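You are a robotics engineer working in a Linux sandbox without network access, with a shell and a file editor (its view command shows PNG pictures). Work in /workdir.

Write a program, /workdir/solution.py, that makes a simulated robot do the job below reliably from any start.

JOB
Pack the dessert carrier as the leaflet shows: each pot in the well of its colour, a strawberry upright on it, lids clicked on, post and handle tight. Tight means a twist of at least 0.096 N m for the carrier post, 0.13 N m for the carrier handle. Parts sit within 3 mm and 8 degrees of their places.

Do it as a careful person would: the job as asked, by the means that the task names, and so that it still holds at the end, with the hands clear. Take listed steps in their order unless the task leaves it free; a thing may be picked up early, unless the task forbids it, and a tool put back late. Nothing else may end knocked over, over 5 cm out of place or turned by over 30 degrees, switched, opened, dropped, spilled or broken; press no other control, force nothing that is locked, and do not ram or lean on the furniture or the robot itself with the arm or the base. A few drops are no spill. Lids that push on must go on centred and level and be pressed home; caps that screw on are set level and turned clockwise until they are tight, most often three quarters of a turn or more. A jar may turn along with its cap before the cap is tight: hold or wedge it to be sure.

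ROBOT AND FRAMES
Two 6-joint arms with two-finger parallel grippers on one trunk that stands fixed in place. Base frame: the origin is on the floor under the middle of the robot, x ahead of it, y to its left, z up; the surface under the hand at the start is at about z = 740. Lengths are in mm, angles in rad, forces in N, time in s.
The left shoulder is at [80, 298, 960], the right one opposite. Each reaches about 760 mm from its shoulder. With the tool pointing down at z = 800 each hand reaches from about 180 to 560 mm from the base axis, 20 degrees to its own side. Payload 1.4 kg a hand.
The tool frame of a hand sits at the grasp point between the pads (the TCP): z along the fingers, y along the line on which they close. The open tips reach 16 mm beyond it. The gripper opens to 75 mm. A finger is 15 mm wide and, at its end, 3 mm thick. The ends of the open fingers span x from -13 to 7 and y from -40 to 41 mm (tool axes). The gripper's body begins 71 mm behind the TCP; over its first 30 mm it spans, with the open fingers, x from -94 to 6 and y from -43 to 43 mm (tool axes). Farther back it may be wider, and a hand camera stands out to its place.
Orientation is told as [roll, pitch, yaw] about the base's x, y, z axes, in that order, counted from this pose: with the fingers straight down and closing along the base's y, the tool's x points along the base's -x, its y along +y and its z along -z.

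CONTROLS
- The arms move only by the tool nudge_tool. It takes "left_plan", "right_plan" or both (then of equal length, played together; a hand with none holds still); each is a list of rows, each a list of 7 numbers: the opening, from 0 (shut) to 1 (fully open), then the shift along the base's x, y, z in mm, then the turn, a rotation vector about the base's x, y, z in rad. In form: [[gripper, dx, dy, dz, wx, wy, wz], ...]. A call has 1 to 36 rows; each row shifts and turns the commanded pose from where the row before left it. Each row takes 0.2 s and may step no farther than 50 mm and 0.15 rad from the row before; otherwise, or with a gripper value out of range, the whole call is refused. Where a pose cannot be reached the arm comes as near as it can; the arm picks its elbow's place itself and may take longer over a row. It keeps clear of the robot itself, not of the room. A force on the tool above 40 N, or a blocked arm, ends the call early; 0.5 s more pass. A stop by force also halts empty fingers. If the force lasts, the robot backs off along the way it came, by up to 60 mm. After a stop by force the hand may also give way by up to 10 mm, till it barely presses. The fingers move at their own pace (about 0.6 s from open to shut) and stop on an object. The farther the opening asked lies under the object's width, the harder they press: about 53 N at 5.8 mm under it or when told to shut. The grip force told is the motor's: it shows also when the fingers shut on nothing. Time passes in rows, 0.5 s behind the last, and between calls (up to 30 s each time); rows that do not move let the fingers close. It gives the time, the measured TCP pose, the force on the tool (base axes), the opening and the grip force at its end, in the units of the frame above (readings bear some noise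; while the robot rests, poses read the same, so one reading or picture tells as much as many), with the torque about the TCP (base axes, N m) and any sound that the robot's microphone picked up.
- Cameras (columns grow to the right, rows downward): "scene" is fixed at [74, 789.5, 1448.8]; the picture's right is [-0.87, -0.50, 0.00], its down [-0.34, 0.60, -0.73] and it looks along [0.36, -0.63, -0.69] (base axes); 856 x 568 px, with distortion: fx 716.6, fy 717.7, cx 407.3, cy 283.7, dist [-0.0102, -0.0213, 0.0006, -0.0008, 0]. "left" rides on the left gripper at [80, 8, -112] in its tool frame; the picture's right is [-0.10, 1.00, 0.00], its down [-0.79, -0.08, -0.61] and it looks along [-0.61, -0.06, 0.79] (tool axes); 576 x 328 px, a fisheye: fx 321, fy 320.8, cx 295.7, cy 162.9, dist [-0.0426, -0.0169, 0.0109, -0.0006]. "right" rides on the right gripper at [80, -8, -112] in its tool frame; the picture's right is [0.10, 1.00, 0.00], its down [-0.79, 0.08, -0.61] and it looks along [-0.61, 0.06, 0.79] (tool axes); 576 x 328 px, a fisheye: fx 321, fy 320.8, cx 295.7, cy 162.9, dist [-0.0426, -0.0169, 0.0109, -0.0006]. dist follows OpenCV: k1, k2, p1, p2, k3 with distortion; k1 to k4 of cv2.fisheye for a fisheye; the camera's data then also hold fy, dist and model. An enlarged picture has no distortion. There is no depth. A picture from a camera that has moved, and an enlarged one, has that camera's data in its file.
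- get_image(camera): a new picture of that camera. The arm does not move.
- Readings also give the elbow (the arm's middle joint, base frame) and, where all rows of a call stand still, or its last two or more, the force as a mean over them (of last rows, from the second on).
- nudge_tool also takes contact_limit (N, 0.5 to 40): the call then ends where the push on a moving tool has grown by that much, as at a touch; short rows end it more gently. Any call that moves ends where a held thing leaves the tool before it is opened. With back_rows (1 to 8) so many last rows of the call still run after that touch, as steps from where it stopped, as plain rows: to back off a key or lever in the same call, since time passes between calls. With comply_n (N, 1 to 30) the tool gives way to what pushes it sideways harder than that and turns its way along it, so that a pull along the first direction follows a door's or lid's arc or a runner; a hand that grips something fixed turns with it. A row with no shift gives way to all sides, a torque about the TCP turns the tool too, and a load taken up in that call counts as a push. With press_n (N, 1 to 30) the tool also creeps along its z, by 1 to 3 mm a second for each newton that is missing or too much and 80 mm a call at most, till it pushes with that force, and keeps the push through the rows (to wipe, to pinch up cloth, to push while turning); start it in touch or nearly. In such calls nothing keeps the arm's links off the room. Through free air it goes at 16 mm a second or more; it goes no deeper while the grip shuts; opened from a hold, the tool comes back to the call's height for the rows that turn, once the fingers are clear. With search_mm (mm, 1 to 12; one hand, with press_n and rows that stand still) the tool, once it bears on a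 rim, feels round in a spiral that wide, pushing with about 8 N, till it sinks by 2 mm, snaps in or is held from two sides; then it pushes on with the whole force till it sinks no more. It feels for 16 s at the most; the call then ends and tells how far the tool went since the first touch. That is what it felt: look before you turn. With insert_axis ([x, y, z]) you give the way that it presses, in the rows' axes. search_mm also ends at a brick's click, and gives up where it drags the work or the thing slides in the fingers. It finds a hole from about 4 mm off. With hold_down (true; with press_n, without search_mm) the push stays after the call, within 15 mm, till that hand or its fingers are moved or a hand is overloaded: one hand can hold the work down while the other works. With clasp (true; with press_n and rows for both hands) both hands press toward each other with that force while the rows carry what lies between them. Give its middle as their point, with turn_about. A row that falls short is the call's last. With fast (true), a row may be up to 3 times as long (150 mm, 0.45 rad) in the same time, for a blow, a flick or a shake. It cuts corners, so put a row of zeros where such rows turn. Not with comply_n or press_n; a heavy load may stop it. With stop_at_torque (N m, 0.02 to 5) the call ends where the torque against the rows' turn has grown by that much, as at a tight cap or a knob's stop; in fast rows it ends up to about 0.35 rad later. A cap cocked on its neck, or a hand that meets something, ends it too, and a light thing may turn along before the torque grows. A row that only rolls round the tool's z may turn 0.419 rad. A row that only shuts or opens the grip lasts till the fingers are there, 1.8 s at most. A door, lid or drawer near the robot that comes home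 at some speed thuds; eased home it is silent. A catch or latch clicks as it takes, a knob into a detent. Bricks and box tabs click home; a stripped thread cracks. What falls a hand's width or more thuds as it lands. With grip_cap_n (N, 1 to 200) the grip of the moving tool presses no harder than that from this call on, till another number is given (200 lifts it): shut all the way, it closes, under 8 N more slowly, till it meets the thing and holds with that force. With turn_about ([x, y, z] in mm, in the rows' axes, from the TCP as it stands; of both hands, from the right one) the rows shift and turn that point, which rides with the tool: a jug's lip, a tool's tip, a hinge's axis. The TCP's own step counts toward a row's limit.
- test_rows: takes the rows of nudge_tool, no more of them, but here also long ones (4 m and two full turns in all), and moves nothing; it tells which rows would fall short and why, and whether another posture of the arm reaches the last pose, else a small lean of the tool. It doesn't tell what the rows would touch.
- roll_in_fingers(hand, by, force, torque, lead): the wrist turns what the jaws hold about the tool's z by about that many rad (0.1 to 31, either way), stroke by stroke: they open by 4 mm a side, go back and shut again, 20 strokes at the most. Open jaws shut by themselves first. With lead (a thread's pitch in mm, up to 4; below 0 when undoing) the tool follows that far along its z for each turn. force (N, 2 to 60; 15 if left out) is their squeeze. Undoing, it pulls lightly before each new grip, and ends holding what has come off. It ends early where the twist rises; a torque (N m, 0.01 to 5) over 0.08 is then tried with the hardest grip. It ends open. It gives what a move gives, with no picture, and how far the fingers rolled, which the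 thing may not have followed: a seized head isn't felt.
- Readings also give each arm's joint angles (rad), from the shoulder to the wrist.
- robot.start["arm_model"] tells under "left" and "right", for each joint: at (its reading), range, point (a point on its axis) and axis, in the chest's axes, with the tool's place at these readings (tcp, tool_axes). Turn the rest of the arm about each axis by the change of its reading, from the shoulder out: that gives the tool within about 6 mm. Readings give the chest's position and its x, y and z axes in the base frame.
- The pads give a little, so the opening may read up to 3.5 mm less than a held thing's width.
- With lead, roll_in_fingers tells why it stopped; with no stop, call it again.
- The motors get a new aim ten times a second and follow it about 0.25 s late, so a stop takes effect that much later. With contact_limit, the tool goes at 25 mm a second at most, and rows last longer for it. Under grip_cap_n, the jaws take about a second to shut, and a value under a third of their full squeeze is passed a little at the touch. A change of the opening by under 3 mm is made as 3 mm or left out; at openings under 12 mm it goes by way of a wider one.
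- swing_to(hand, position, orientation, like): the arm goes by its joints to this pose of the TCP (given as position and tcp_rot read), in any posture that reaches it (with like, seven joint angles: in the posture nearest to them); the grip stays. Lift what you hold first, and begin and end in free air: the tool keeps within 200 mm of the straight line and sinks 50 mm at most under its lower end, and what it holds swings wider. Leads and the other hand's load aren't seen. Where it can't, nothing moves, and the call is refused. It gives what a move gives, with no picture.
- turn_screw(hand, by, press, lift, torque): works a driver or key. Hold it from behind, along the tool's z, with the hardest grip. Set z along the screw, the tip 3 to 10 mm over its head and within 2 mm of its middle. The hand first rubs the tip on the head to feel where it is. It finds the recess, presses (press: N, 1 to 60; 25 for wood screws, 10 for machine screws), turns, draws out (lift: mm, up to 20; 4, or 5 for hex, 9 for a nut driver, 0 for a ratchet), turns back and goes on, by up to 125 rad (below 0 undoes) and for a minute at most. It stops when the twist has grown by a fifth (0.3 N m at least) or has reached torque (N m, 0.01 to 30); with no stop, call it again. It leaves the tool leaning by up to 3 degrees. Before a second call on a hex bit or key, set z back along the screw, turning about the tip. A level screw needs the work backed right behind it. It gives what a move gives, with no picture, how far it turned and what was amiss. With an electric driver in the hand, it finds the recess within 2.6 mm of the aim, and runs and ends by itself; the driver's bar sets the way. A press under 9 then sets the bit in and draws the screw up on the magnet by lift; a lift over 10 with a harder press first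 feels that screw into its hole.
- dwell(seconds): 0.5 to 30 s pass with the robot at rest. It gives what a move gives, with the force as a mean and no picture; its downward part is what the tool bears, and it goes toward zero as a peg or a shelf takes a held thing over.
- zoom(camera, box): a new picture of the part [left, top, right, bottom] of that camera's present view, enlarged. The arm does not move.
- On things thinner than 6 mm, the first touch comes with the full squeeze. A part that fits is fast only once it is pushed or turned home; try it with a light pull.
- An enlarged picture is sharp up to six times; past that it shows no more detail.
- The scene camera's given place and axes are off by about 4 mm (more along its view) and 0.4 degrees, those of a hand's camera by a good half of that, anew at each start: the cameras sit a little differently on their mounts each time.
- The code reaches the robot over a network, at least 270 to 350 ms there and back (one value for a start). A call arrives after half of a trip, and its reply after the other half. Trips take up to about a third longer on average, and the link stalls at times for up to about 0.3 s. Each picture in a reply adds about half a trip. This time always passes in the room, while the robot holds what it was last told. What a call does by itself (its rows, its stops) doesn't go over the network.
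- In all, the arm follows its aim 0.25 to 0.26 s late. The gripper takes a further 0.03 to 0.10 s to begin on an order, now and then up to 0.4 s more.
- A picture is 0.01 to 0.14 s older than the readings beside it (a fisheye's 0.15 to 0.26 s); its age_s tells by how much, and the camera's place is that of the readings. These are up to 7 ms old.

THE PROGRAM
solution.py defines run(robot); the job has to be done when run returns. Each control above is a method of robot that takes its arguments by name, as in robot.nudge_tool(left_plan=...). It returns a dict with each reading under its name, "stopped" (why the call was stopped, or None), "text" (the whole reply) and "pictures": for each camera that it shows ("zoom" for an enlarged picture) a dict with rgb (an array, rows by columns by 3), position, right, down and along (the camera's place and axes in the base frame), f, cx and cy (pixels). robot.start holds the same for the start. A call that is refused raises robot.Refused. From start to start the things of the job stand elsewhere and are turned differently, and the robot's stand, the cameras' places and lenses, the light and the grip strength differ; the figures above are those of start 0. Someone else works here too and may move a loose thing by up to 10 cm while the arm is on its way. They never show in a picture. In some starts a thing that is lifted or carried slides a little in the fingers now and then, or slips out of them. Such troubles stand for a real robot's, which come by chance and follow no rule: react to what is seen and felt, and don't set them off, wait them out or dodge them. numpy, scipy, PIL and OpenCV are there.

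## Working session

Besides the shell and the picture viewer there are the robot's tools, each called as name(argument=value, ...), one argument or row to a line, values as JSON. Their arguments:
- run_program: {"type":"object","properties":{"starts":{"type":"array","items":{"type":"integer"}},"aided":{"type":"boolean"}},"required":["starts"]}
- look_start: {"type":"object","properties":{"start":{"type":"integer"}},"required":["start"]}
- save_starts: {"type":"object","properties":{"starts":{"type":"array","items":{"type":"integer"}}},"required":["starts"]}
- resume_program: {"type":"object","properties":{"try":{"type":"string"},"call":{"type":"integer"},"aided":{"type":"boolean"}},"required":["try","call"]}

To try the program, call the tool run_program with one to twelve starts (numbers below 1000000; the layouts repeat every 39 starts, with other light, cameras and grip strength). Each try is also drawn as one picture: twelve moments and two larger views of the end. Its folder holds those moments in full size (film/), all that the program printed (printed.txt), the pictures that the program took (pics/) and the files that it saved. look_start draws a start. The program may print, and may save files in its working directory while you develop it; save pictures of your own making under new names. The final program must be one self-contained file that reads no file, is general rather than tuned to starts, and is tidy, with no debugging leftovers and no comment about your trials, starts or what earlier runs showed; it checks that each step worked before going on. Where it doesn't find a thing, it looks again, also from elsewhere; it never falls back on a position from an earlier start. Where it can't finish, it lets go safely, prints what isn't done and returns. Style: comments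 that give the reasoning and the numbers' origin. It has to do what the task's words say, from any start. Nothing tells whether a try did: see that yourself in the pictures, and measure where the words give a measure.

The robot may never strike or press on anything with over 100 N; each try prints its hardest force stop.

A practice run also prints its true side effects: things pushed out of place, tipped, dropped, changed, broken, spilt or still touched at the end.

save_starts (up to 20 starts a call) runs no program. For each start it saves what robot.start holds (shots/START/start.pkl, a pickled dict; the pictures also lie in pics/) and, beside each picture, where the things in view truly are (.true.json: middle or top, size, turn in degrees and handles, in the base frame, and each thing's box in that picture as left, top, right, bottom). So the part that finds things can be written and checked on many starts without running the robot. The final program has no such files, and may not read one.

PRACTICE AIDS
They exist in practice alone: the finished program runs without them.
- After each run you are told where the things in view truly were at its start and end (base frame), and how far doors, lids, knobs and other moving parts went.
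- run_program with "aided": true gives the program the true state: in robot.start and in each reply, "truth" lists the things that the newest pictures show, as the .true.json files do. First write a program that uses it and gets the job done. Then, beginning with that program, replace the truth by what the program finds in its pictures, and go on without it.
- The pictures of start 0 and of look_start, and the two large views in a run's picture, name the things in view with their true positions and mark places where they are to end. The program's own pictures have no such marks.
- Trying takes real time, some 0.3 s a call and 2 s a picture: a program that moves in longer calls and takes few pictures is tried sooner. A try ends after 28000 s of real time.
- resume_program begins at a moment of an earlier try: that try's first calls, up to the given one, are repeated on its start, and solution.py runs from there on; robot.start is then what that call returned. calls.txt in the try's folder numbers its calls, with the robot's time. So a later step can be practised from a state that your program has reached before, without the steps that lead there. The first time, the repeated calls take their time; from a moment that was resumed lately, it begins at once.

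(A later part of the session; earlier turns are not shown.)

```bash
cd /workdir && cat src/d_things.py
```

```text
# -------------------------------------------------------------------- things

GRID_STEP = 4.0
GRID = np.stack(np.meshgrid(np.arange(100, 920, GRID_STEP), np.arange(-800, 800, GRID_STEP), indexing="ij"), -1)


@functools.lru_cache(20)
def grid_pixels(view, camera, height):
    eye = np.frombuffer(camera).reshape(4, 4)[:3, 3]
    uv = view.project(np.dstack([GRID, np.full(GRID.shape[:2], TABLE + height)])).astype(np.float32)
    near = norm(GRID - eye[:2]) < 1.9 * (eye[2] - TABLE - height)  # not at a grazing angle
    return uv, (view.visible(uv) & near).astype(np.float32)


def ground(view, names, height):
    """The share of some colours over the grid, taken to lie at a height above the table, and where it is in view."""
    uv, seen = grid_pixels(view, view.frame.tobytes(), height)
    return view.share(names, uv) * seen, seen


def largest_patch(mask):
    _, labels, stats, _ = cv2.connectedComponentsWithStats(mask.astype(np.uint8))
    return mask & (labels == 1 + np.argmax(np.r_[stats[1:, cv2.CC_STAT_AREA], 0]))


def average(image, kernel):
    return cv2.filter2D(image, -1, kernel, borderType=cv2.BORDER_CONSTANT)


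def around(reach):
    steps = np.arange(-int(reach / GRID_STEP), int(reach / GRID_STEP) + 1) * GRID_STEP
    return np.stack(np.meshgrid(steps, steps, indexing="ij"), -1)


def ring(inner, outer):
    return lambda at: (norm(at) >= inner) & (norm(at) <= outer)


def patch(half_x, half_y, x=0, y=0):
    return lambda at: (abs(at - (x, y)) <= (half_x, half_y)).all(-1)


def border(half_x, half_y, width):
    return lambda at: patch(half_x + width, half_y + width)(at) & ~patch(half_x, half_y)(at)


class Kind:
    """A kind of thing. Its frame is in the middle of its underside, z up as it stands when packed.

    bodies give its outline and solids what it hides. marks are (height, region, colours, weight):
    the weighted shares of colours in regions of level planes add up to about 1 where it stands.
    A lopsided thing has several looks, as it may face any way.
    """

    def __init__(self, name, number, radius, height, bodies, marks, solids=None, period=None, rests=np.eye(4), stacked=False):
        self.name, self.number, self.radius, self.height = name, number, radius, height
        self.bodies, self.marks, self.period, self.rests, self.kernels = bodies, marks, period, rests, None
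        self.solids = solids or [Body(lathe([(radius, 0), (radius, height)]))]
        self.own_screens, self.looks = bodies if stacked else [], [bodies]

    def spot(self, view, least=0.5):
        """The places in a view that match the marks, best first."""
        cells = np.argwhere(ground(view, self.marks[0][2], self.marks[0][0])[0] > 0.5)
        if len(cells) < 5:
            return []
        area = around(1.45 * self.radius + 28)
        crop = tuple(slice(max(low - len(area), 0), high + len(area)) for low, high in zip(cells.min(0), cells.max(0)))
        maps = [[one[crop] for one in ground(view, names, height)] for height, _, names, _ in self.marks]
        yaws = np.linspace(0, self.period, int(self.period * self.radius / 12), endpoint=False) if self.period else [0.0]
        if self.kernels is None:
            self.kernels = np.array([[region(area @ rot(yaw * UP)[:2, :2]) for _, region, _, _ in self.marks]
                                     for yaw in yaws], np.float32)
            self.kernels /= self.kernels.sum((2, 3), keepdims=True)
        # A first, rough score over all yaws at once picks the places worth a closer look.
        rough, grid, found = self.score(maps, self.kernels.mean(0)), GRID[crop], []
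        for _ in range(self.number + 1):
            cell = np.array(np.unravel_index(rough.argmax(), rough.shape))
            if rough[tuple(cell)] < (0.1 if self.period else least):
                break
            rough[norm(grid - grid[tuple(cell)]) < max(1.5 * self.radius, 30)] = 0
            slack = int(self.radius / 3 / GRID_STEP) if self.period else 0
            window, near = (tuple(slice(max(c - reach, 0), c + reach + 1) for c in cell)
                            for reach in (len(area) // 2 + slack, slack))
            scores, part = np.zeros((len(yaws), *rough.shape), np.float32), [(a[window], b[window]) for a, b in maps]
            for score, kernels in zip(scores, self.kernels):
                score[window] = self.score(part, kernels)
            scores = scores[(slice(None), *near)]
            k, row, column = np.unravel_index(scores.argmax(), scores.shape)
            if scores.max() > least:
                found.append((float(scores.max()), upright(*grid[near][row, column], yaw=yaws[k]) @ self.rests))
        return sorted(found, key=lambda one: -one[0])

    def score(self, maps, kernels):
        return sum(mark[3] * average(share, kernel) / np.maximum(average(seen, kernel), 0.6)
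                   for (share, seen), mark, kernel in zip(maps, self.marks, kernels))


# Sizes in mm, measured in close pictures.
PLATE_HALF, PLATE_TOP, RING_TOP, STUD_TOP = 95.0, 16.0, 28.3, 28.0
WELLS = np.array([(47.35, 47.35, PLATE_TOP), (-47.35, 47.35, PLATE_TOP), (-47.35, -47.35, PLATE_TOP), (47.35, -47.35, PLATE_TOP)])
FLUFF_TOP, POST_SHOULDER, BOARD_TOP, MAT_TOP, PEG_OFFSET = 51.5, 93.0, 8.0, 6.0, 75.0
STEM, BAR_MIDDLE = 26.5, 35.2

RING_COLOURS = FLAVOURS + ("floor",)
WOOD, METAL, GLOOM = ("wood", "yellow"), ("white", "grey", "black", "brown"), ("black", "grey")
RINGS = [Body(lathe([(32.95, 0), (32.95, 11.7), (32.35, 12.3)], well), RING_COLOURS, ("white",), 48) for well in WELLS]
HOLES = [Hole(lathe([(27.8, 0), (27.8, 9.4), (30.8, 12.3)], well), ("white",), RING_COLOURS, 36) for well in WELLS]
PLATE = Body(rounded_box((PLATE_HALF, PLATE_HALF, 8), 3.4, (0, 0, 8)), ("white",), ("table",), 80)


def on_rings(at):
    return abs(norm(abs(at) - WELLS[0, :2]) - 30) < 5


BASE = Kind("base", 1, 95, RING_TOP, [PLATE] + RINGS + HOLES,
            [(20, on_rings, RING_COLOURS, 0.7), (20, lambda at: patch(92, 92)(at) & ~on_rings(at), ("white",), 0.6),
             (20, lambda at: patch(92, 92)(at) & ~on_rings(at), RING_COLOURS + ("table", "wood"), -0.6),
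             (20, border(100, 100, 10), ("white",), -0.3)], [PLATE] + RINGS, np.pi / 2)
POTS = {colour: Kind(colour + " pot", 1, 27, 60, [Body(lathe([(24.9, FLUFF_TOP)]), (colour,), faint=True)],
                     [(50, ring(0, 23), (colour,), 0.85), (28, ring(0, 20), (colour,), 0.3),
                      (50, ring(29, 40), (colour,), -0.5), (0, ring(50, 55), (colour,), -0.7)])
        for colour in FLAVOURS}
PACK = Kind("cool pack", 1, 27, 68,
            [Body(lathe([(24, 0), (27.1, 3), (27.1, 65.2), (24, 68.3)]), ("blue",), count=70),
             Hole(lathe([(9.7, 68.3)]), None, ("blue",), 24, faint=True)],
            [(66, ring(12, 25), ("blue",), 0.6), (4, ring(0, 24), ("blue",), 0.5), (66, ring(30, 40), ("blue",), -0.4)])
BERRY_FLESH = lathe([(9, 0), (12.2, 3), (13.5, 7), (13.4, 12), (11.6, 18), (8.1, 24), (3.8, 28), (1, 30)])
BERRY = Kind("strawberry", 4, 14, 30, [Body(BERRY_FLESH, ("red",), count=40)],
             [(14, ring(0, 11), ("red",), 1.0), (14, ring(22, 32), ("red", "pink", "white"), -1.0)])
# A strawberry is a little oval, and its tip lies 4 mm to one side.
LOPSIDED = BERRY_FLESH @ [[1, 0.06, 0], [0.06, 1, 0], [0, 0, 1]] + np.outer(4.7 * (BERRY_FLESH[:, 2] / 30) ** 2 - 0.7, [1, 0, 0])
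BERRY.looks = [[Body(LOPSIDED @ rot(yaw * UP), ("red",), count=40)] for yaw in RING[::6]]
LID = Kind("lid", 4, 30.5, 38,
           [Body(lathe([(30.6, 0), (30.6, 10.3), (29.9, 11.3)]), ("white", "grey"), faint=True),
            Hole(lathe([(23.9, 9.8), (23.9, 11.3)]), None, ("white",), 36)],
           [(11, ring(24, 30), ("white",), 1.2), (11, ring(0, 18), ("white",), -0.6), (11, ring(35, 42), ("white",), -0.6)],
           [Body(lathe([(30.5, 0), (30.5, 11)])), Body(lathe([(25, 11), (24, 30), (12, 38)]))])
DISC = Kind("keeper disc", 1, 82, 18,
            [Body(lathe([(82.4, 0), (82.4, 3.5)]), WOOD, count=90), Body(lathe([(16, 17.5)]), WOOD, count=30, faint=True),
             Hole(lathe([(4.3, 17.5)]), None, WOOD, 12, faint=True)],
            [(4, ring(50, 80), WOOD, 1.0), (4, ring(86, 104), WOOD, -1.5)],
            [Body(lathe([(82, 0), (82, 4)])), Body(lathe([(16, 4), (16, 18)]))])
POST = Kind("post", 1, 9, 121,
            [Body(lathe([(3.7, 100), (3.7, 120), (3, 121)]), METAL, count=30, faint=True),
             Body(lathe([(7.6, 0), (9, 1.5), (9, 91.5), (7.6, POST_SHOULDER)]), count=60)],
            [(8, ring(10, 22), ("green",), 0.55), (124, ring(0, 4), METAL, 0.25), (113, ring(0, 4), METAL, 0.25),
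             (101, ring(0, 8), METAL, 0.35), (116, ring(17, 22), METAL, -0.5)],
            [Body(lathe([(9, 0), (9, POST_SHOULDER)])), Body(lathe([(4, POST_SHOULDER), (4, 121)]))],
            rests=pose((0, 0, BOARD_TOP)), stacked=True)
HANDLE_BODIES = [Body(rounded_box((36.3, 10.1, 8.8), 6, (0, 0, BAR_MIDDLE)), GLOOM),
                 Body(lathe([(10.9, 0), (10.9, STEM)]), GLOOM, count=36)]
HANDLE = Kind("handle", 1, 36, 44, HANDLE_BODIES,
              [(40, patch(33, 7), GLOOM, 1.0), (40, border(42, 26, 10), GLOOM, -0.7)], HANDLE_BODIES, np.pi, stacked=True)
# A lying handle's frame is under the middle of its bar; its thicker stem tips it by 3 degrees.
HANDLE_LYING = pose((0, -35, 11), rot([-np.radians(93), 0, 0]))
LAID_BODIES = [Body(apply(HANDLE_LYING, body.points), GLOOM, count=body.count) for body in HANDLE_BODIES]
LAID_HANDLE = Kind("handle", 1, 36, 22, LAID_BODIES,
                   [(11, patch(33, 7, 0, 10), GLOOM, 0.7), (11, patch(8, 10, 0, -12), GLOOM, 0.4),
                    (11, border(44, 30, 10), GLOOM, -0.9),
                    (11, lambda at: patch(9, 9, 28, -18)(at) | patch(9, 9, -28, -18)(at), GLOOM, -0.3)],
                   LAID_BODIES, 2 * np.pi, pose((0, 11, 0)), stacked=True)
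KINDS = [POST, PACK, *POTS.values(), BERRY, LID, DISC, LAID_HANDLE]

# What makes a sighting: the least score of the marks, and share and number of outline points found.
PROOF = {**dict.fromkeys(KINDS, (0.6, 0.45, 14)), **dict.fromkeys(POTS.values(), (0.72, 0.6, 20)),
         POST: (0.9, 0.52, 24), HANDLE: (0.6, 0.6, 30), LAID_HANDLE: (0.6, 0.65, 30)}


def placed(bodies, frame):
    return [Body(apply(frame, body.points)) for body in bodies]


def best_fit(fits):
    return max(fits, key=lambda fit: fit.score)


def locate(view, kind, frame, spread, reaches=(8, 4, 2.5, 2), screens=()):
    """Fit a thing's outline to a view, from a guess of its pose; screens are bodies, in the room, that may hide it.

    spread tells how far off the guess may be: sideways and in height (mm), in tilt and in yaw (rad).
    """
    screens, to_camera = placed(screens, inv(frame)) + kind.own_screens, inv(view.frame)
    sideways, height, tilt, yaw = spread
    fit = best_fit(Fit(lambda x: [(view, to_camera @ nudged(frame, x), bodies, screens)],
                       [sideways, sideways, height, tilt, tilt, yaw if kind.period else 1e-6], reaches)
                   for bodies in (kind.looks if norm(gap(frame, view.frame)[:3]) < 250 else [kind.bodies]))
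    fit.frame = nudged(frame, fit.x)
    return fit


def proven(kind, fit):
    return fit.support > PROOF[kind][1] and fit.count >= PROOF[kind][2]
```

```bash
cd /workdir && cat src/e_world.py
```

```text
# --------------------------------------------------------------- calibration

def calibrate(arms, base):
    """Fit both arms' error models to all the sightings of the base and of known places; gives the base's pose."""
    size = len(ERROR_SPREAD)
    data = [[np.array(column) for column in zip(*arm.sightings)] for arm in arms]

    def residuals(x):
        out = [x[:-3]]
        for k, arm in enumerate(arms):
            if arm.sightings:
                q, in_camera, whiten, known = data[k]
                place = np.where(np.isnan(known), upright(*x[-3:-1], yaw=x[-1]), known)
                seen = arm.tool(q, x[k * size:(k + 1) * size] * ERROR_SPREAD) @ arm.mount @ in_camera
                miss = np.c_[(seen - place)[:, :3, 3], rotvec(seen[:, :3, :3] @ place[:, :3, :3].transpose(0, 2, 1))]
                out.append(np.einsum("nij,nj->ni", whiten, miss).ravel())
        return np.concatenate(out)

    first = np.r_[np.ravel([arm.errors / ERROR_SPREAD for arm in arms]), base[:2, 3], yaw_of(base)]
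    x = least_squares(residuals, first, loss="soft_l1", f_scale=2.0, x_scale="jac", max_nfev=15).x
    for k, arm in enumerate(arms):
        arm.errors = x[k * size:(k + 1) * size] * ERROR_SPREAD
    return upright(*x[-3:-1], yaw=x[-1])


def note_sighting(view, frame, cover, known=np.full((4, 4), np.nan)):
    """Keep a sighting of the base, or of a known place; joint play adds about 0.8 mm and 3 mrad to the fit's doubt."""
    whiten = np.linalg.inv(np.linalg.cholesky(cover + np.diag([0.8, 0.8, 0.6, 0.003, 0.003, 0.003]) ** 2))
    view.arm.sightings.append((view.q, inv(view.frame) @ frame, whiten, known))


# ----------------------------------------------------------------- obstacles

# The slab on which the arms stand overhangs the table; its size is measured in pictures.
SLAB_FRONT, SLAB_END = 160.0, 430.0
SLAB = Body(rounded_box((120, SLAB_END, 30), 0.5, (SLAB_FRONT - 120, 0, 830)), GLOOM, ("table", "floor", "brown", "pink"), 400)


def column(body):
    """An upright prism, with a rounded rectangle for its ground plan, that holds the body."""
    flat = body.points[:, :2].astype(np.float32)
    centre, size, degrees = cv2.minAreaRect(flat)
    spare = size[0] * size[1] - cv2.contourArea(cv2.convexHull(flat))
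    corner = min(np.sqrt(max(spare, 0) / (4 - np.pi)), min(size) / 2)
    return np.array(centre), rot(np.radians(degrees) * UP)[:2, :2], np.array(size) / 2 - corner, corner, body.points[:, 2].max()


def beside(points, column):
    """How far points (x, y) lie outside a column's ground plan."""
    centre, axes, half, corner, _ = column
    local = abs((points - centre) @ axes) - half
    return norm(np.maximum(local, 0)) + np.minimum(local.max(-1), 0) - corner


def box_points(low, high, step):
    grid = np.stack(np.meshgrid(*(np.linspace(a, b, int((b - a) / step) + 2) for a, b in zip(low, high))), -1).reshape(-1, 3)
    return grid[((grid == low) | (grid == high)).any(1)]


def hand_points(opening):
    """Points on the fingers, the gripper's body and motor, and the camera with its bracket, as pictures show them."""
    fingers = np.array([a + share * (b - a) for side in (1, -1) for a, b in itertools.pairwise(finger(opening, side))
                        for share in np.linspace(0, 1, int((a[0, 2] - b[0, 2]) / 9) + 1, endpoint=False)])
    root = box_points((-95, opening / 2, -66), (-76, opening / 2 + 26, -50), 30)
    camera = apply(pose((88, 0, -122), rot([0, np.pi / 4, 0])), box_points((-12, -13, -12), (12, 13, 12), 20))
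    return np.vstack([fingers.reshape(-1, 3), (fingers[:, :2] + fingers[:, 2:]).reshape(-1, 3) / 2, root, root * [1, -1, 1],
                      box_points((-94, -43, -101), (7, 43, -66), 18), box_points((-74, -30, -200), (-14, 30, -125), 40),
                      box_points((8, -13, -128), (72, 13, -117), 27), camera])


WRIST_MOTOR = box_points((-146, -33, -203), (-84, 33, -133), 34)  # juts out, and does not roll with the tool


# ----------------------------------------------------------------- the world

FARTHEST = 730.0  # from an arm's foot: nothing that lies further off can be a part of the job


class Thing:
    """A thing on the table, as far as the pictures bear it out, or in a hand, or packed."""

    def __init__(self, kind, frame, doubt):
        self.kind, self.frame, self.doubt, self.trust = kind, frame, doubt, 0.0
        self.view, self.latest = None, frame  # the last view of it, and its pose by that view alone
        self.hold = None  # its pose in the tool's frame, while it is held
        self.seat = None  # its pose in the base's frame, once it is packed
        self.turned = 0.0  # how far it has been screwed on

    def solids(self):
        return placed(self.kind.solids, self.frame)

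    def middle(self):
        return apply(self.frame, UP * self.kind.height / 2)


class World:
    """Where everything is."""

    def __init__(self, robot):
        self.robot, self.arms = robot, [Arm(robot, name) for name in ("left", "right")]
        self.base, self.kinds = None, list(KINDS)
        self.sighted, self.packed = [], []
        self.bare, self.green = np.zeros((2, *GRID.shape[:2]), np.float32)  # where table and board have been seen
        self.votes = np.zeros((len(WELLS), len(FLAVOURS)))  # for each well's colour
        self.scenery = np.full(GRID.shape[:2], np.inf)  # how far off the leaflet and the like are

    def wanted(self, kind):
        """How many things of a kind should be lying on the table."""
        taken = self.packed + [arm.held for arm in self.arms if arm.held]
        taken += [thing for thing in self.sighted if thing.kind is HANDLE and kind is LAID_HANDLE]
        return kind.number - sum(thing.kind.name == kind.name for thing in taken)

    def loose(self, *kinds):
        """The best attested things on the table."""
        return [thing for kind in kinds or self.kinds for thing in
                sorted((one for one in self.sighted if one.kind is kind), key=lambda one: -one.trust)[:max(self.wanted(kind), 0)]]

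    def solids(self, without=()):
        things = self.loose() + self.packed + ([self.base] if self.base else [])
        return [body for thing in things if thing not in without for body in thing.solids()]

    def columns(self, without=()):
        feet = [Body(lathe([(50, -100), (50, 40)], arm.root)) for arm in self.arms]
        return [column(body) for body in self.solids(without) + self.board() + placed([SLAB], pose((3, 0, 0))) + feet]

    def clearance(self, arm, q, points, columns, enough=30.0):
        """For each posture of an arm: how near its wrist and some points of its tool come to anything."""
        parts = ((arm.tool(q), points), (arm.tool(q * (np.arange(6) != ROLL)), WRIST_MOTOR))
        points = np.concatenate([one @ np.swapaxes(at[..., :3, :3], -1, -2) + at[..., None, :3, 3] for at, one in parts], -2)
        x, y, z = np.moveaxis(points, -1, 0)
        cell = np.moveaxis(((points[..., :2] - GRID[0, 0]) / GRID_STEP).astype(int).clip(0, np.array(GRID.shape[:2]) - 1), -1, 0)
        least = np.minimum(3 * (z - TABLE), enough)  # flat tops are known better than the places of things
        least = np.minimum(least, np.maximum(self.scenery[tuple(cell)], z - TABLE - 300))
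        for one in columns:
            reach = abs(one[1]) @ one[2] + one[3] + enough
            near = (z < one[4] + enough) & (abs(x - one[0][0]) < reach[0]) & (abs(y - one[0][1]) < reach[1])
            if near.any():
                side, over = beside(points[near, :2], one), (z[near] - one[4]) * (3 if one[4] < TABLE + 10 else 1)
                least[near] = np.minimum(least[near], np.where(np.minimum(side, over) > 0, np.hypot(side, over), np.maximum(side, over)))
        return least.min(-1)

    def screens(self, view, point, reach, without=()):
        """The solids that may hide something within reach of a point."""
        eye, found = view.frame[:3, 3], []
        held = view.arm.held
        solids = self.solids(without) + ([] if held in (None, *without) else placed(held.kind.solids, view.arm.tool(view.q) @ held.hold))
        for body in solids:
            middle = body.points.mean(0)
            share = (middle - eye) @ (point - eye) / norm(point - eye) ** 2
            if 0 < share < 1 and norm(eye + share * (point - eye) - middle) < reach + norm(body.points - middle).max():
                found.append(body)
        return found + [SLAB] * bool(eye[0] < SLAB_FRONT)

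    def sight(self, view, thing, spread, screens=(), **options):
        """Fit a thing to a view, from where it is thought to be."""
        screens = [*screens, *self.screens(view, thing.middle(), thing.kind.radius, [thing, self.base])]
        return locate(view, thing.kind, thing.frame, spread, screens=screens, **options)

    def forget(self, thing):
        self.sighted = [one for one in self.sighted if one is not thing]

    def move_base(self, frame):
        self.base.frame = frame
        for thing in self.packed:
            thing.frame = frame @ thing.seat

    def note_wells(self, view, base):
        """Count the colours on the wells' rings while they are empty; older views fade, as the base may turn."""
        if not any(thing.kind in POTS.values() for thing in self.packed):
            uv = view.project(apply(base, [lathe([(31.5, 12)], well) for well in WELLS]))
            self.votes = 0.7 * self.votes + np.transpose([(view.share((name,), uv) * view.visible(uv)).sum(1) for name in FLAVOURS])

    def well(self, colour):
        """The well of a colour, by the order of the four that the pictures bear out best."""
        order = max(itertools.permutations(range(len(WELLS))), key=lambda order: self.votes[order, range(len(WELLS))].sum())
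        return WELLS[order[FLAVOURS.index(colour)]]

    def note_bare(self, view):
        self.bare = np.maximum(self.bare, ground(view, ("table",), 0)[0])
        self.green = np.maximum(self.green, ground(view, ("green",), BOARD_TOP)[0])

    def note_lifted(self, thing):
        """Where a thing stood on the table itself, the table is bare."""
        if thing.frame[2, 3] < TABLE + 3:
            self.bare[beside(GRID, column(thing.solids()[0])) < 9] = 1

    def board(self):
        """The green board that the post comes on, and its two pegs; nothing if it has not been seen."""
        cells = GRID[largest_patch(cv2.erode(self.green, np.ones((3, 3))) > 0.5)]
        if len(cells) < 250:
            return []
        centre, axes, half = column(Body(np.c_[cells, cells[:, 0]]))[:3]
        along = axes[:, half.argmax()]
        frame = upright(*centre, yaw=np.arctan2(along[1], along[0]))
        return placed([Body(rounded_box((100, 35, 4), 1, (0, 0, 4)))]
                      + [Body(lathe([(5, 8), (5, 22)], (x, 0, 0))) for x in (-PEG_OFFSET, PEG_OFFSET)], frame)

    def table_top(self):
        """The bare table on the grid, without stray patches of its colour."""
        _, labels, stats, _ = cv2.connectedComponentsWithStats((self.bare > 0.5).astype(np.uint8))
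        return (labels > 0) & (stats[labels, cv2.CC_STAT_AREA] > 0.1 * (labels > 0).sum())

    def map_scenery(self):
        """Great patches at the back where no table shows are the leaflet and the like: note how far away they are."""
        top = self.table_top()
        unknown = ~top & np.maximum.accumulate(top)
        for one in self.columns():
            unknown &= beside(GRID, one) > 25
        great = cv2.morphologyEx(unknown.astype(np.uint8), cv2.MORPH_OPEN, ring(0, 60)(around(60)).astype(np.uint8))
        self.scenery = cv2.distanceTransform(1 - great, cv2.DIST_L2, 5) * GRID_STEP

    def observe(self, view):
        """Bring the map of loose things up to date with a view."""
        self.note_bare(view)
        eye, plate = view.frame[:3, 3], column(self.base.solids()[0])
        table = GRID[self.table_top()].astype(np.float32)
        for kind in filter(self.wanted, self.kinds):
            for score, frame in kind.spot(view, PROOF[kind][0]):
                if (not within(table, frame[None, :2, 3])[0] or (kind in POTS.values() and beside(frame[:2, 3], plate) < 10)
                        or min(norm(frame[:2, 3] - arm.root[:2]) for arm in self.arms) > FARTHEST):
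                    continue
                known = [one for one in self.sighted if one.kind is kind and norm(one.frame[:2, 3] - frame[:2, 3]) < 26 + 0.3 * kind.radius]
                frame = self.supported(view, kind, frame)
                screens = self.screens(view, apply(frame, UP * kind.height / 2), kind.radius, known)
                fit = locate(view, kind, frame, (6, 1.5, 0.005, 0.1), (6, 4, 2.5), screens)
                if kind is POST and not proven(kind, fit):  # on its peg it may lean by 9 degrees; the marks find its tip
                    away, tip = heading(np.arctan2(*(frame[:3, 3] - eye)[1::-1])), pose(UP * kind.height)
                    fit = best_fit(locate(view, kind, nudged(frame @ tip, np.r_[0, 0, 0, lean * away]) @ inv(tip),
                                          (6, 1.5, 0.02, 0), (6, 4, 2.5), screens) for lean in (-0.13, 0.13))
                if proven(kind, fit):
                    ray = fit.frame[:3, 3] - eye
                    doubt = 0.01 * norm(ray) ** 2 / abs(ray[2]) * np.sqrt(sum(body.count for body in kind.bodies) / fit.count)
                    self.merge(known[0] if known else None, Thing(kind, fit.frame, doubt), view)
            for thing in [one for one in self.sighted if one.kind is kind and one.view is not view]:
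                self.miss(thing, view)

    def miss(self, thing, view):
        """Trust a thing less that should have been spotted in a view; forget it only if its very colour is gone."""
        eye, middle = view.frame[:3, 3], thing.middle()
        rim = middle + lathe([(thing.kind.radius + 10, 0)])[::9]
        if (norm(middle - eye) < min(480, 2 * (eye - middle)[2]) and view.visible(view.project(rim)).all()
                and not any(body.covers(eye, rim).any() for body in self.screens(view, middle, thing.kind.radius, [thing]))):
            height, region, names, _ = thing.kind.marks[0]
            area = around(thing.kind.radius + 10).reshape(-1, 2)
            marked = apply(thing.frame @ inv(thing.kind.rests), np.insert(area[region(area)], 2, height, axis=1))
            thing.trust -= 1.5 if view.share(names, view.project(marked)).mean() < 0.35 else 0.4 * thing.trust
            if thing.trust <= 0:
                self.forget(thing)

    def merge(self, known, seen, view):
        if known is None:
            known = seen
            self.sighted.append(seen)
        else:
            turn, period = yaw_of(seen.frame) - yaw_of(known.frame), seen.kind.period
            seen.frame = seen.frame @ upright(0, 0, 0, (wrap(turn, period) if period else 0) - turn)
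            step = gap(seen.frame, known.frame)
            # The nearer picture counts for much more, since its errors are not independent of the others'.
            share = known.doubt ** 4 / (known.doubt ** 4 + seen.doubt ** 4)
            known.frame, known.doubt = nudged(known.frame, share * step), min(known.doubt, seen.doubt)
        known.trust, known.view, known.latest = min(known.trust + 1, 2.5), view, seen.frame

    def supported(self, view, kind, frame):
        """A spotted thing's pose, drawn up the line of sight if it turns out to rest on the slate or the board."""
        ray = view.frame[:3, 3] - frame[:3, 3]
        if kind is BERRY:
            higher = shifted(frame, ray * MAT_TOP / ray[2])
            uv = view.project(higher[:3, 3] + lathe([(18, 0)]))
            dark, table = (view.share(names, uv).mean() for names in (GLOOM, ("table",)))
            return higher if dark > table else frame
        if kind is LAID_HANDLE:
            higher = shifted(frame, ray * BOARD_TOP / ray[2])
            weight = apply(higher, (0, -7, 0))[:2]
            return higher if any(beside(weight, column(body)) < 3 for body in self.board()) else frame
        return frame
```

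```bash
cd /workdir && sed -n 1,290p src/f_hands.py
```

```text
# ------------------------------------------------------------------ handling

LEANS = np.array([-0.33, -0.18, 0.0, 0.13, 0.26, 0.4, 0.55, 0.7, 0.8, 0.89, 0.96, 1.08])
LEAN_COSTS = 8 * (LEANS - 0.26) ** 2  # a slight lean gives the best view and the most room behind the fingers
YAWS = np.linspace(0, 2 * np.pi, 36, endpoint=False)


class Grip(NamedTuple):
    """How a kind of thing is held, in mm and N."""
    low: float      # the finger tips' height over its underside
    depth: float    # the tool's z at which its axis crosses the pads
    width: float
    opening: float  # of the fingers on their way to it
    force: float
    yaws: tuple = tuple(YAWS)
    aside: float = 0.0  # from its axis to the pads, away from the camera


GRIPS = {BASE: Grip(18.5, 10, 8, 30, 200), POST: Grip(70, 3, 18, 44, 40), PACK: Grip(51, 4, 54, 75, 30),
         **dict.fromkeys(POTS.values(), Grip(32, 4, 54, 75, 20)), BERRY: Grip(4, 10, 27, 39, 4),
         LID: Grip(14, 8, 49.6, 70, 4), DISC: Grip(6, 9, 32, 56, 40),
         HANDLE: Grip(27, 7, 20, 42, 40, (0, np.pi)), LAID_HANDLE: Grip(3, 8, 17.5, 38, 40, (0, np.pi), 26)}
# Where to try next when a part does not go into its hole: each try covers about 1.3 mm round itself.
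PECKS = [np.zeros(3)] + [radius * heading((k + radius / 4) * np.pi / 3) for radius in (2.0, 3.8) for k in range(6)]
HAND_LENGTH = WRIST + TCP_FROM_WRIST[2]
LOOK_BACK = 70.0  # from this far back along the fingers the camera sees all of a thing and what is round it
# Lookouts (azimuth, reach, lean, turn) that cover an arm's half of the table, and others for a second look.
# The first shows the slab's corner, and the last what lies close to the slab.
LOOKOUTS = [(0.0, 190, 0, 1.3), (0.75, 200), (0.4, 330, 0.22), (-0.15, 340, 0.22), (-0.05, 190), (-0.75, 250), (-0.3, 210, 0, -1.1)]
OTHER_LOOKOUTS = [(0.3, 200, 0, -1.5), (1.2, 260), (0.9, 380, 0.2, -1.0), (0.1, 400, 0.2, 1.0),
                  (-0.2, 400, 0.2, -1.0), (-0.7, 400, 0.25), (-0.9, 330, 0.1, 1.2)]
BLOCKED = 100.0  # a cost that rules a pose out
TOUCH = 2.0  # N; enough to overcome the joints' uneven friction, and far under the 7 N that dents fruit


def grasp(grip, yaw, lean):
    """The tool's pose in the frame of an upright thing."""
    axes = hand_axes(yaw, lean)
    tips = finger(0, 1)[0] @ axes.T
    return pose(-axes @ [2.0, 0, grip.depth] * [1, 1, 0] + UP * (grip.low - tips[:, 2].min()) + grip.aside * heading(yaw), axes)


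def grasps(grip, yaws):
    return np.array([[grasp(grip, yaw, lean) for yaw in yaws] for lean in LEANS])


def backed(tool, distance):
    return tool @ pose((0, 0, -distance))


def raised(tools, height):
    return pose(UP * height) @ tools


def load_points(kind, hold):
    return apply(hold, np.vstack([body.points[::4] for body in kind.solids]))


class Hands(World):
    """Planning, and moving things from place to place."""

    def rate(self, arm, tools, opening, columns, way):
        """The cost of working at each of some poses; way(tools) lists the poses on the way there."""
        path = np.stack([tools, *way(tools)], -3)
        q = arm.solve(path)
        room = arm.room(q).min(-1)
        cost, fine = np.full(room.shape, BLOCKED), room > 0
        if fine.any():
            clear = self.clearance(arm, q[fine], hand_points(opening), columns).min(-1)
            cost[fine] = (np.where(clear > 2.5, (np.maximum(16 - clear, 0) / 7) ** 2, BLOCKED)
                          + (np.maximum(0.3 - room[fine], 0) / 0.25) ** 2 + 0.15 * q[fine][:, 0, ROLL] ** 2
                          + (np.maximum(0.9 - q[fine][:, 0, ELBOW], 0) / 0.1) ** 2)  # a stretched arm is hard to steer
        return cost

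    def hovering(self, arm, tools):
        """Where to look from before a grasp: further back, leaning no more than 0.55, the camera in front of the slab."""
        excess = np.maximum(np.arcsin(-tools[..., 2, 0]) - 0.55, 0)
        hover = backed(tools, LOOK_BACK + HAND_LENGTH)
        hover[..., :3, :3] = hover[..., :3, :3] @ turns(1, excess)
        hover = backed(hover, -HAND_LENGTH)
        hover[..., 2, 3] += HAND_LENGTH * excess
        hover[..., 0, 3] += np.maximum(SLAB_FRONT + 11 - (hover @ arm.mount)[..., 0, 3], 0)
        return hover

    def stacked(self, frame):
        """What is packed in the same well as a place: it lies between the fingers, and is no obstacle."""
        return [thing for thing in self.packed if norm(thing.seat[:2, 3]) > 20 > norm((thing.frame - frame)[:2, 3])]

    def rate_pick(self, arm, thing, tools):
        hover = self.hovering(arm, tools)
        costs = self.rate(arm, tools, GRIPS[thing.kind].opening, self.columns([thing, *self.stacked(thing.frame)]),
                          lambda t: [backed(t, 24), backed(t, 50), hover, raised(t, 35)])
        cameras = hover @ arm.mount
        _, down, along = np.einsum("...ji,...j->i...", cameras[..., :3, :3], thing.middle() - cameras[..., :3, 3])
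        return costs + 0.02 * abs(hover - backed(tools, LOOK_BACK))[..., 0, 3] + BLOCKED * (down / along < -0.42)

    def rate_put(self, arm, kind, target, tools, entry):
        return self.rate(arm, tools, GRIPS[kind].width + 9, self.columns(self.stacked(target)),
                         lambda t: [backed(t, 25), backed(t, 50), raised(t, entry / 2), raised(t, entry + 14)])

    @staticmethod
    def bulk(arm):
        """Points on the hand and on what it holds."""
        points = hand_points(max(arm.opening, arm.width))
        return np.vstack([points, load_points(arm.held.kind, arm.held.hold)]) if arm.held else points

    def roomy(self, arm, tool, clear):
        q = arm.solve(tool)
        return arm.room(q) > 0 and self.clearance(arm, q, self.bulk(arm), self.columns([arm.held])) > clear

    def travel(self, arm, goal, speed=46.0):
        """Go to a pose, rising on the way as far as it takes to stay clear of everything."""
        start, points, columns, best = arm.tool(), self.bulk(arm), self.columns([arm.held]), None
        # On a long way it keeps above all the loose parts, whether the map has them or not.
        drop = -min((points @ end[2, :3]).min() for end in (start, goal))
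        least = (TABLE + PACK.height + 20 + drop) * (norm(gap(goal, start)[:2]) > 60)
        for height in np.unique(np.maximum((0, 830, 865, 900, 940, 980, 1020), least)):
            up, over = arm.above(start, height), arm.above(goal, height)
            legs = [arm.line(start, up), arm.sweep(arm.solve(up), arm.solve(over)), arm.line(over, goal)]
            clear = self.clearance(arm, np.vstack(legs), points, columns)
            gone = np.r_[0, np.cumsum(norm(np.diff(arm.tool(np.vstack(legs))[:, :3, 3], axis=0)))]
            # Close quarters at either end can't be helped; away from the ends the hand needs 26 mm.
            short = (np.minimum(26, np.minimum(clear[0] + 0.12 * gone, clear[-1] + 0.12 * (gone[-1] - gone))) - clear).max()
            if best is None or short < best[0] - 1:
                best = short, legs
            if short < 3:
                break
        say("travel", arm.name, height, round(best[0], 1), goal[:3, 3])  # DEV
        arm.parked = False
        if not arm.glide(*best[1], speed=speed):
            raise Trouble(f"the {arm.name} arm did not get to its goal")

    def lookout(self, arm, azimuth, reach, lean=0.0, turn=0.0):
        """A pose high over the table; azimuth and turn count outward from straight ahead."""
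        return pose(arm.root * [1, 1, 0] + reach * heading(-arm.side * azimuth) + 1020 * UP,
                    hand_axes(-arm.side * (azimuth + turn), lean))

    def park(self, *arms):
        for arm in arms:
            if not arm.parked:
                self.travel(arm, self.lookout(arm, 0.5, 220))
                arm.parked = True

    def use(self, arm):
        self.park(*(other for other in self.arms if other is not arm))

    # -- finding things

    def scan(self, arm, places):
        self.use(arm)
        views = []
        for place in places:
            self.travel(arm, self.lookout(arm, *place))
            views.append(arm.look())
        return views

    def survey(self):
        """Look the table over, calibrate cameras and arms on the base, and map the things."""
        for arm in self.arms:
            arm.opening = OPEN
        views = []
        for arm in self.arms:
            views += self.scan(arm, LOOKOUTS)
            arm.calibrate_mount(views[-len(LOOKOUTS):][2:5])
        spotted = self.spot_base(views)
        for arm in self.arms * (not spotted):
            views += self.scan(arm, OTHER_LOOKOUTS)
        spotted = spotted or self.spot_base(views)
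        if not spotted:
            raise Trouble("the carrier base is not to be seen")
        self.base = Thing(BASE, max(spotted, key=lambda one: one[0])[1], 0)
        for _, frame, view in spotted:
            self.calibrate_on(view, frame)
        self.base.frame = calibrate(self.arms, self.base.frame)
        for arm in self.arms:
            self.use(arm)
            for turn, height, lean in ((-1.1, 1050, 0.3), (0, 1020, 0.25), (1.1, 1050, 0.3), (0, 1080, 0.0)):
                goal = self.eyeing(arm, self.base.frame[:3, 3], turn, height, lean)
                if goal is not None:
                    self.travel(arm, goal)
                    views.append(arm.look())
                    self.calibrate_on(views[-1], self.base.frame)
                    self.base.frame = calibrate(self.arms, self.base.frame)
        for view in views[0], views[len(LOOKOUTS)]:
            self.sight_slab(view)
        self.base.frame = calibrate(self.arms, self.base.frame)
        for view in views:
            view.frame = view.arm.tool(view.q) @ view.arm.mount
            self.note_bare(view)
        for view in views:
            keep("survey", view)  # DEV
            self.observe(view)
        self.map_scenery()
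        say("world", [(t.kind.name[:4], *map(int, t.frame[:3, 3]), t.trust) for t in self.sighted], self.base.frame[:2, 3])  # DEV

    @staticmethod
    def sight_slab(view):
        """The base alone leaves the map up to 2 cm adrift; the slab's corners, whose places are known, anchor it."""
        view.frame = view.arm.tool(view.q) @ view.arm.mount
        corner = pose((SLAB_FRONT, -view.arm.side * SLAB_END, 830))
        fit = Fit(lambda x: [(view, inv(view.frame) @ nudged(corner, x) @ inv(corner), [SLAB], [])],
                  [20, 20, 10, 0.02, 0.02, 0.03], (24, 12, 6, 3, 2))
        say("slab", round(fit.support, 2), fit.count, fit.x * DEG)  # DEV
        if fit.count > 50:
            note_sighting(view, nudged(corner, fit.x), fit.cover, corner)

    def eyeing(self, arm, point, turn, height, lean):
        """A pose with the camera at a height and a point in clear view; None if there is none within reach."""
        azimuth = np.arctan2(*(point - arm.root)[1::-1])
        for more in np.arange(0, 0.8, 0.1):
            axes = hand_axes(azimuth + turn * (1 - more), lean + more)
            ray = axes @ [-0.35, 0, 1]  # passes between the picture's edge and the finger tips
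            tool = pose(point + ray * (height - point[2]) / ray[2] - axes @ arm.mount[:3, 3], axes)
            if self.roomy(arm, tool, 25) and tool[2, 3] > 880:
                return tool
        return None

    @staticmethod
    def spot_base(views, least=0.6):
        for view in views:
            view.frame = view.arm.tool(view.q) @ view.arm.mount
        return [(*found, view) for view in views for found in BASE.spot(view, least)[:1]]

    def calibrate_on(self, view, guess):
        if norm(guess[:2, 3] - self.base.frame[:2, 3]) < 80:
            yaw = yaw_of(self.base.frame)
            guess = upright(*guess[:2, 3], yaw=yaw + wrap(yaw_of(guess) - yaw, BASE.period))
            fit = locate(view, BASE, guess, (20, 20, 0.15, 0.15), (12, 8, 5, 3, 2))
            say("cal", view.arm.name, round(fit.support, 2), fit.count, gap(fit.frame, self.base.frame) * DEG)  # DEV
            if fit.support > 0.5 and fit.count > 100:
                note_sighting(view, fit.frame, fit.cover)
                self.note_wells(view, fit.frame)

    def search(self, *kinds):
        """The things of some kinds on the table; if none is known, look round, and then from elsewhere."""
        for places in (LOOKOUTS, OTHER_LOOKOUTS):
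            for arm in sorted(self.arms, key=lambda one: one.parked):
                for place in places:
                    if not self.loose(*kinds):
                        self.observe(*self.scan(arm, [place]))
        if not self.loose(*kinds):
            raise Trouble(f"no {kinds[0].name} is to be seen")
        return self.loose(*kinds)

    def fit_base(self, view, unsure=None):
        """Fit the base, with all that is surely packed on it, to a view."""
        parts, to_camera, guess = [], inv(view.frame), self.base.frame
        for thing in [self.base] + [thing for thing in self.packed if thing is not unsure and thing.kind is not BERRY]:
            # Whatever stands on the base and overlaps it in the picture is in front of it.
            point = thing.middle() if thing is not self.base else 2 * guess[:3, 3] - view.frame[:3, 3]
            screens = self.screens(view, point, 1.5 * thing.kind.radius, [thing, self.base])
            parts.append((inv(guess) @ thing.frame, thing.kind.bodies, placed(screens, inv(thing.frame)) + thing.kind.own_screens))
        fit = Fit(lambda x: [(view, to_camera @ nudged(guess, x) @ seat, *rest) for seat, *rest in parts],
                  [4, 4, 3, 0.008, 0.008, 0.03])
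        fit.frame, fit.good = nudged(guess, fit.x), fit.support > 0.4 and fit.count >= 30
        say("base", round(fit.support, 2), fit.count, fit.x * DEG, np.sqrt(np.diag(fit.cover)) * DEG)  # DEV
        keep("base", view, fit.frame, [(t.kind.name, t.seat) for t in self.packed], view.arm.held and (view.arm.held.kind.name, view.arm.held.hold), fit.seen)  # DEV
        return fit

    def sight_base(self, view, unsure=None):
        """The base's pose as this very view has it, so that the arm's errors cancel in what is aimed at it."""
        fit = self.fit_base(view, unsure)
        if not fit.good:
            raise Trouble("the carrier base is not where it was")
        self.base.latest = fit.frame
        self.move_base(upright(*fit.frame[:2, 3], yaw=yaw_of(fit.frame)))
        self.note_wells(view, fit.frame)
        return fit.frame

    def resurvey(self):
        """Look the table over anew; the base too may have been moved."""
        views = [view for arm in self.arms for view in self.scan(arm, LOOKOUTS)]
        before, fits = self.base.frame, []
        for frame, view in [(before, view) for view in views] + [found[1:] for found in self.spot_base(views, 0.3)]:
            self.move_base(upright(*frame[:2, 3], yaw=yaw_of(before) + wrap(yaw_of(frame) - yaw_of(before), BASE.period)))
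            fits.append(self.fit_base(view))
        best = max(fits, key=lambda fit: fit.good * fit.count * fit.support)
        self.move_base(upright(*best.frame[:2, 3], yaw=yaw_of(best.frame)) if best.good else before)
        for view in views:
            self.observe(view)

    @staticmethod
    def sight_held(view):
        """Measure how the thing sits in the hand: the pads centre it, but it may slide down or tip between them.

        Gives how far, in mm, its underside has moved from where it was thought to be.
        """
        thing, to_camera, fits = view.arm.held, inv(view.arm.mount), []
        down = -view.arm.tool(view.q)[2, :3] * [1, 0, 1]
        for slide, tip, bodies in itertools.product((0, 4, 8, 13), (0, -0.14, 0.14), thing.kind.looks):
```

```bash
cd /workdir && sed -n 290,540p src/f_hands.py
```

```text
        for slide, tip, bodies in itertools.product((0, 4, 8, 13), (0, -0.14, 0.14), thing.kind.looks):
            guess = nudged(pose(), np.r_[slide * down, 0, tip, 0]) @ thing.hold
            fit = Fit(lambda x: [(view, to_camera @ nudged(pose(), x) @ guess, bodies, thing.kind.own_screens)],
                      [2, 0.6, 2, 0.01, 0.04, 0.01])
            fit.frame, fit.score = nudged(pose(), fit.x) @ guess, fit.score - 5 * bool(slide or tip)
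            fits.append(fit)
        fit, before = best_fit(fits), thing.hold
        say("held", thing.kind.name, round(fit.support, 2), fit.count, gap(fit.frame, before) * DEG, fits.index(fit) // len(thing.kind.looks))  # DEV
        keep("held " + thing.kind.name, view, fit.frame, fit.seen, before)  # DEV
        if fit.support > 0.4:
            thing.hold = fit.frame
        return norm(gap(thing.hold, before)[:3])

    # -- taking and putting

    def take(self, arm, thing, shape):
        """Take hold of a thing at the tool pose `shape` in its frame; False if it is not where it was thought."""
        self.use(arm)
        arm.opening, planned = GRIPS[thing.kind].opening, thing.frame
        self.travel(arm, self.hovering(arm, planned @ shape))
        view = arm.look()
        keep("hover " + thing.kind.name, view, thing.frame)  # DEV
        if thing in self.sighted:
            self.observe(view)
            if thing.view is not view:
                fit = self.sight(view, thing, (6, 1.5, 0.005, 0.1))
                say("unspotted", round(fit.support, 2), fit.count)  # DEV
                if not proven(thing.kind, fit):
                    self.forget(thing)
                    return False
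                thing.latest = fit.frame
            thing.frame = thing.latest
        else:
            self.sight_base(view, thing)
        say("hover", thing.kind.name, gap(thing.frame, planned) * DEG)  # DEV
        way = arm.solve(np.array([backed(thing.frame @ shape, back) for back in (0, 24, 50)]))
        if (norm(gap(thing.frame, planned)[:2]) > 12 or norm(gap(thing.frame, planned)[3:]) > 0.25
                or self.clearance(arm, way, self.bulk(arm), self.columns([thing, *self.stacked(thing.frame)])).min() < 0):
            return False
        if not self.reach_for(arm, thing, shape, (3, 0.6 if thing in self.packed else 2, 0.005, 0.03)):
            self.move(arm, self.hovering(arm, thing.frame @ shape), 20)
            return False
        if thing in self.sighted:
            self.note_lifted(thing)
            self.forget(thing)
        return True

    def reach_for(self, arm, thing, shape, spread, screens=()):
        """Close in on a thing, look again from just in front of it, and shut the fingers."""
        self.move(arm, backed(thing.frame @ shape, 24), 20)
        view, grip = arm.look(), GRIPS[thing.kind]
        fit = self.sight(view, thing, spread, screens)
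        keep("near " + thing.kind.name, view, fit.frame, fit.seen)  # DEV
        say("near", round(fit.support, 2), fit.count, fit.x * DEG)  # DEV
        eye, rim = view.frame[:3, 3], apply(thing.frame, lathe([(thing.kind.radius, 0)]))
        hidden = eye[0] < SLAB_FRONT and SLAB.covers(eye, rim).any()
        if fit.support > 0.35 and not hidden:
            thing.frame = fit.frame
        elif not hidden and (eye - thing.middle())[2] > 0.35 * norm(eye - thing.middle()):  # a grazing view proves nothing
            return False
        if grip.opening - grip.width < 18:
            arm.settle(backed(thing.frame @ shape, 18), within=1.5, tilt=0.03, height=4)
        self.move(arm, thing.frame @ shape, 12)
        miss = arm.settle(thing.frame @ shape, within=1.5, tilt=0.03, height=1.2)
        say("miss", miss * DEG) if norm(miss[:3]) > 3 else 0  # DEV
        if norm(miss[:3]) > 0.2 * thing.kind.height:
            return False
        if arm.q[ELBOW] > 0.8:  # a stretched arm would spring back
            arm.rest()
        arm.grip(0, grip.force)
        thing.hold = inv(arm.tool()) @ thing.frame
        off = apply(thing.hold, UP * (grip.low + 5))[1]
        say("grip", thing.kind.name, arm.width, arm.squeeze, round(off, 1), miss * DEG)  # DEV
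        if not -7 < arm.width - grip.width < 4:
            arm.grip(grip.opening)
            return False
        thing.hold[1, 3] -= off  # the pads have centred it
        arm.held = thing
        return True

    def move(self, arm, goal, speed):
        if not arm.glide(arm.line(arm.tool(), goal), speed=speed):
            raise Trouble(f"the {arm.name} arm did not get to its goal")

    def lift(self, arm, height=35):
        self.move(arm, raised(arm.tool(), height), 12)
        self.check_hold(arm)

    @staticmethod
    def check_hold(arm):
        if arm.width < GRIPS[arm.held.kind].width - 7:
            raise Trouble(f"the {arm.held.kind.name} slipped out")

    @staticmethod
    def put_poses(thing, target, yaws=YAWS):
        return np.array([target @ upright(0, 0, 0, yaw) @ inv(thing.hold) for yaw in yaws])

    @staticmethod
    def height_over(arm, target):
        return (arm.tool() @ arm.held.hold)[2, 3] - target[2, 3]

    def lower(self, arm, target, entry=0.0, within=2.0):
        """Set the held thing down at a pose; `entry` mm above it, it has to find a hole to within so many mm."""
        thing, place = arm.held, target[:3, 3]
        for tried, offset in enumerate(PECKS):
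            if not tried or self.sight_held(arm.look()) > 2:
                self.move(arm, raised(target @ inv(thing.hold), entry + 6), 14)
            point = thing.hold[:3, 3]
            arm.aim(point, place + offset + UP * entry, within)
            if not arm.dip(point, place[2] + max(entry - 6, -0.5), TOUCH):
                raise Trouble(f"the {thing.kind.name} met something on its way down")
            say("dip", offset[:2], gap(arm.tool() @ arm.held.hold, target) * DEG, arm.force)  # DEV
            # Hanging on the rim it reads up to 2.5 mm lower than it is, as the fingers and the links give.
            if not entry or self.height_over(arm, target) < entry - 3.8:
                break
            arm.dip(point, place[2] + entry + 6)
        else:
            raise Trouble(f"the {thing.kind.name} does not go into its place")
        if entry > 6:
            heights = np.linspace(self.height_over(arm, target), -0.5, int(entry / 6) + 3)[1:]
            path = np.array([arm.sunk(point, place + UP * height) for height in heights])
            if not arm.follow(path, False, arm.push(path[-1], TOUCH, point)):
                raise Trouble(f"the {thing.kind.name} met something on its way down")
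            say("lower", gap(arm.tool() @ arm.held.hold, target) * DEG, arm.force)  # DEV
        self.check_hold(arm)

    def let_go(self, arm, back=50):
        thing, arm.held = arm.held, None
        thing.frame = arm.tool() @ thing.hold
        arm.rest()
        arm.grip(min(arm.width + (8 if thing.kind is BERRY else 12), OPEN))
        self.move(arm, backed(arm.tool(), back), 16)
        return thing

    def free_places(self, radius, avoid=()):
        """Grid points where the table is bare and nothing stands within a radius."""
        free = cv2.distanceTransform(self.table_top().astype(np.uint8), cv2.DIST_L2, 5) * GRID_STEP > radius + 6
        for one in self.columns() + list(avoid):
            free &= beside(GRID, one) > radius + 24
        return GRID[free]

    def free_place(self, arm, towards, avoid):
        """The best pose on the table for the held thing: easy for this arm to put it in, and for another to take it from."""
        thing = arm.held
        places = self.free_places(thing.kind.radius, avoid)
        own, other = (norm(places - one.root[:2]) for one in (arm, towards))
        costs = (abs(other - 380) + 2 * np.maximum(own - 480, 0) + 0.2 * norm(places - arm.tool()[:2, 3])) / 100
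        shapes, best = grasps(GRIPS[thing.kind], GRIPS[thing.kind].yaws[::1 + 2 * (not thing.kind.period)]), (BLOCKED, None)
        for tried in range(60):
            if not len(places) or best[0] < costs.min() + 1.5 + 0.2 * tried:
                break
            target = upright(*places[costs.argmin()])
            rates = self.rate_put(arm, thing.kind, target, self.put_poses(thing, target), 10)
            for k in np.argsort(rates)[:9 if thing.kind.period else 1]:
                frame = target @ upright(0, 0, 0, YAWS[k])
                if costs.min() + rates[k] < best[0]:
                    again = (self.rate_pick(towards, thing, frame @ shapes) + LEAN_COSTS[:, None] / 4).min()
                    best = min(best, (costs.min() + rates[k] + again, frame), key=lambda one: one[0])
            far = norm(places - target[:2, 3]) > 35
            places, costs = places[far], costs[far]
        say("place", thing.kind.name, round(best[0], 1), tried, best[1] is not None and best[1][:2, 3])  # DEV
        if best[1] is None:
            raise Trouble(f"there is no room to put the {thing.kind.name} down")
        return best[1]

    def put_down(self, arm, towards=None, avoid=()):
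        """Set the held thing on a free part of the table, within easy reach of an arm."""
        self.use(arm)
        thing, frame = arm.held, self.free_place(arm, towards or arm, avoid)
        self.travel(arm, raised(frame @ inv(thing.hold), 22))
        self.check_hold(arm)
        self.sight_held(arm.look())
        self.lower(arm, frame)
        self.let_go(arm)
        thing.frame, thing.trust, thing.doubt = upright(*thing.frame[:2, 3], yaw=yaw_of(thing.frame)), 2.5, 3
        self.sighted.append(thing)

    def empty_hands(self, but=None):
        """Put down what the hands hold, except a thing of one kind; gives the arm that holds that."""
        for arm in self.arms:
            if arm.held and arm.held.kind is not but:
                self.put_down(arm)
        return next((arm for arm in self.arms if arm.held), None)

    def choose(self, costs, shapes, thing):
        """The arm and the grasp that cost least; costs go by arm, lean and yaw."""
        k, lean, yaw = np.unravel_index(costs.argmin(), costs.shape)
        say("plan", thing.kind.name, thing.frame[:3, 3], round(costs.min(), 1), k, LEANS[lean], yaw)  # DEV
        if costs.min() >= BLOCKED:
            raise Trouble(f"the {thing.kind.name} is out of reach")
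        return self.arms[k], shapes[lean, yaw]

    def fetch(self, kind, uses=0.0, chosen=None):
        """Pick up a thing of a kind, or the chosen one; uses[arm, lean] is the cost of the work that it is wanted for.

        What can't be picked up in a way that does for the work is first put down in a better place.
        """
        self.empty_hands()
        shapes = grasps(GRIPS[kind], GRIPS[kind].yaws)
        if kind is BERRY and chosen in self.packed:  # the open fingers have to stay above the pot's rim
            shapes = raised(shapes, 5.5)
        direct = (uses + np.tile(LEAN_COSTS, (2, 1)))[..., None]
        staged = np.full(direct.shape, direct.min() + 4) + LEAN_COSTS[:, None] / 8
        for _ in range(8):
            things = [one for one in self.sighted + self.packed if one is chosen] if chosen else self.search(kind)
            if not things:
                break
            picks = np.array([[self.rate_pick(arm, one, one.frame @ shapes) for arm in self.arms] for one in things])
            best = (picks + np.minimum(direct, staged)).min((1, 2, 3)).argmin()
            thing, pick = things[best], picks[best]
            if pick.min() >= BLOCKED and not chosen:
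                self.make_room(thing)
                continue
            at_once = (pick + direct).min() <= (pick + staged).min()
            arm, shape = self.choose(pick + (direct if at_once else staged), shapes, thing)
            if self.take(arm, thing, shape):
                self.packed = [one for one in self.packed if one is not thing]
                self.lift(arm)
                if at_once:
                    return arm
                self.put_down(arm, self.arms[direct.min((1, 2)).argmin()])
        raise Trouble(f"the {kind.name} could not be picked up")

    def light_things(self):
        return self.loose(PACK, *POTS.values(), BERRY, LID)

    def make_room(self, thing):
        """Set the nearest neighbour of a thing aside; if there is none, the sighting itself is likely false."""
        if thing.kind is LAID_HANDLE:  # or move the handle, by the end of its bar that is no good for passing it on
            shapes = grasps(GRIPS[LAID_HANDLE]._replace(aside=-29), (0, np.pi))
            costs = np.array([self.rate_pick(arm, thing, thing.frame @ shapes) for arm in self.arms])
            costs[:, LEANS < 0.4] = BLOCKED  # the fingers' backs would touch the stem
            if costs.min() < BLOCKED:
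                arm, shape = self.choose(costs + LEAN_COSTS[:, None], shapes, thing)
                if self.take(arm, thing, shape):
                    self.lift(arm)
                    self.put_down(arm)
                return
        apart = {one: norm((one.frame - thing.frame)[:2, 3]) for one in self.light_things() if one.kind is not thing.kind}
        other = min(apart, key=apart.get, default=None)
        if other is None or apart[other] > 150:
            self.forget(thing)
        else:
            self.put_down(self.fetch(other.kind, chosen=other), avoid=[column(Body(lathe([(130, 0)], thing.frame[:3, 3])))])
```

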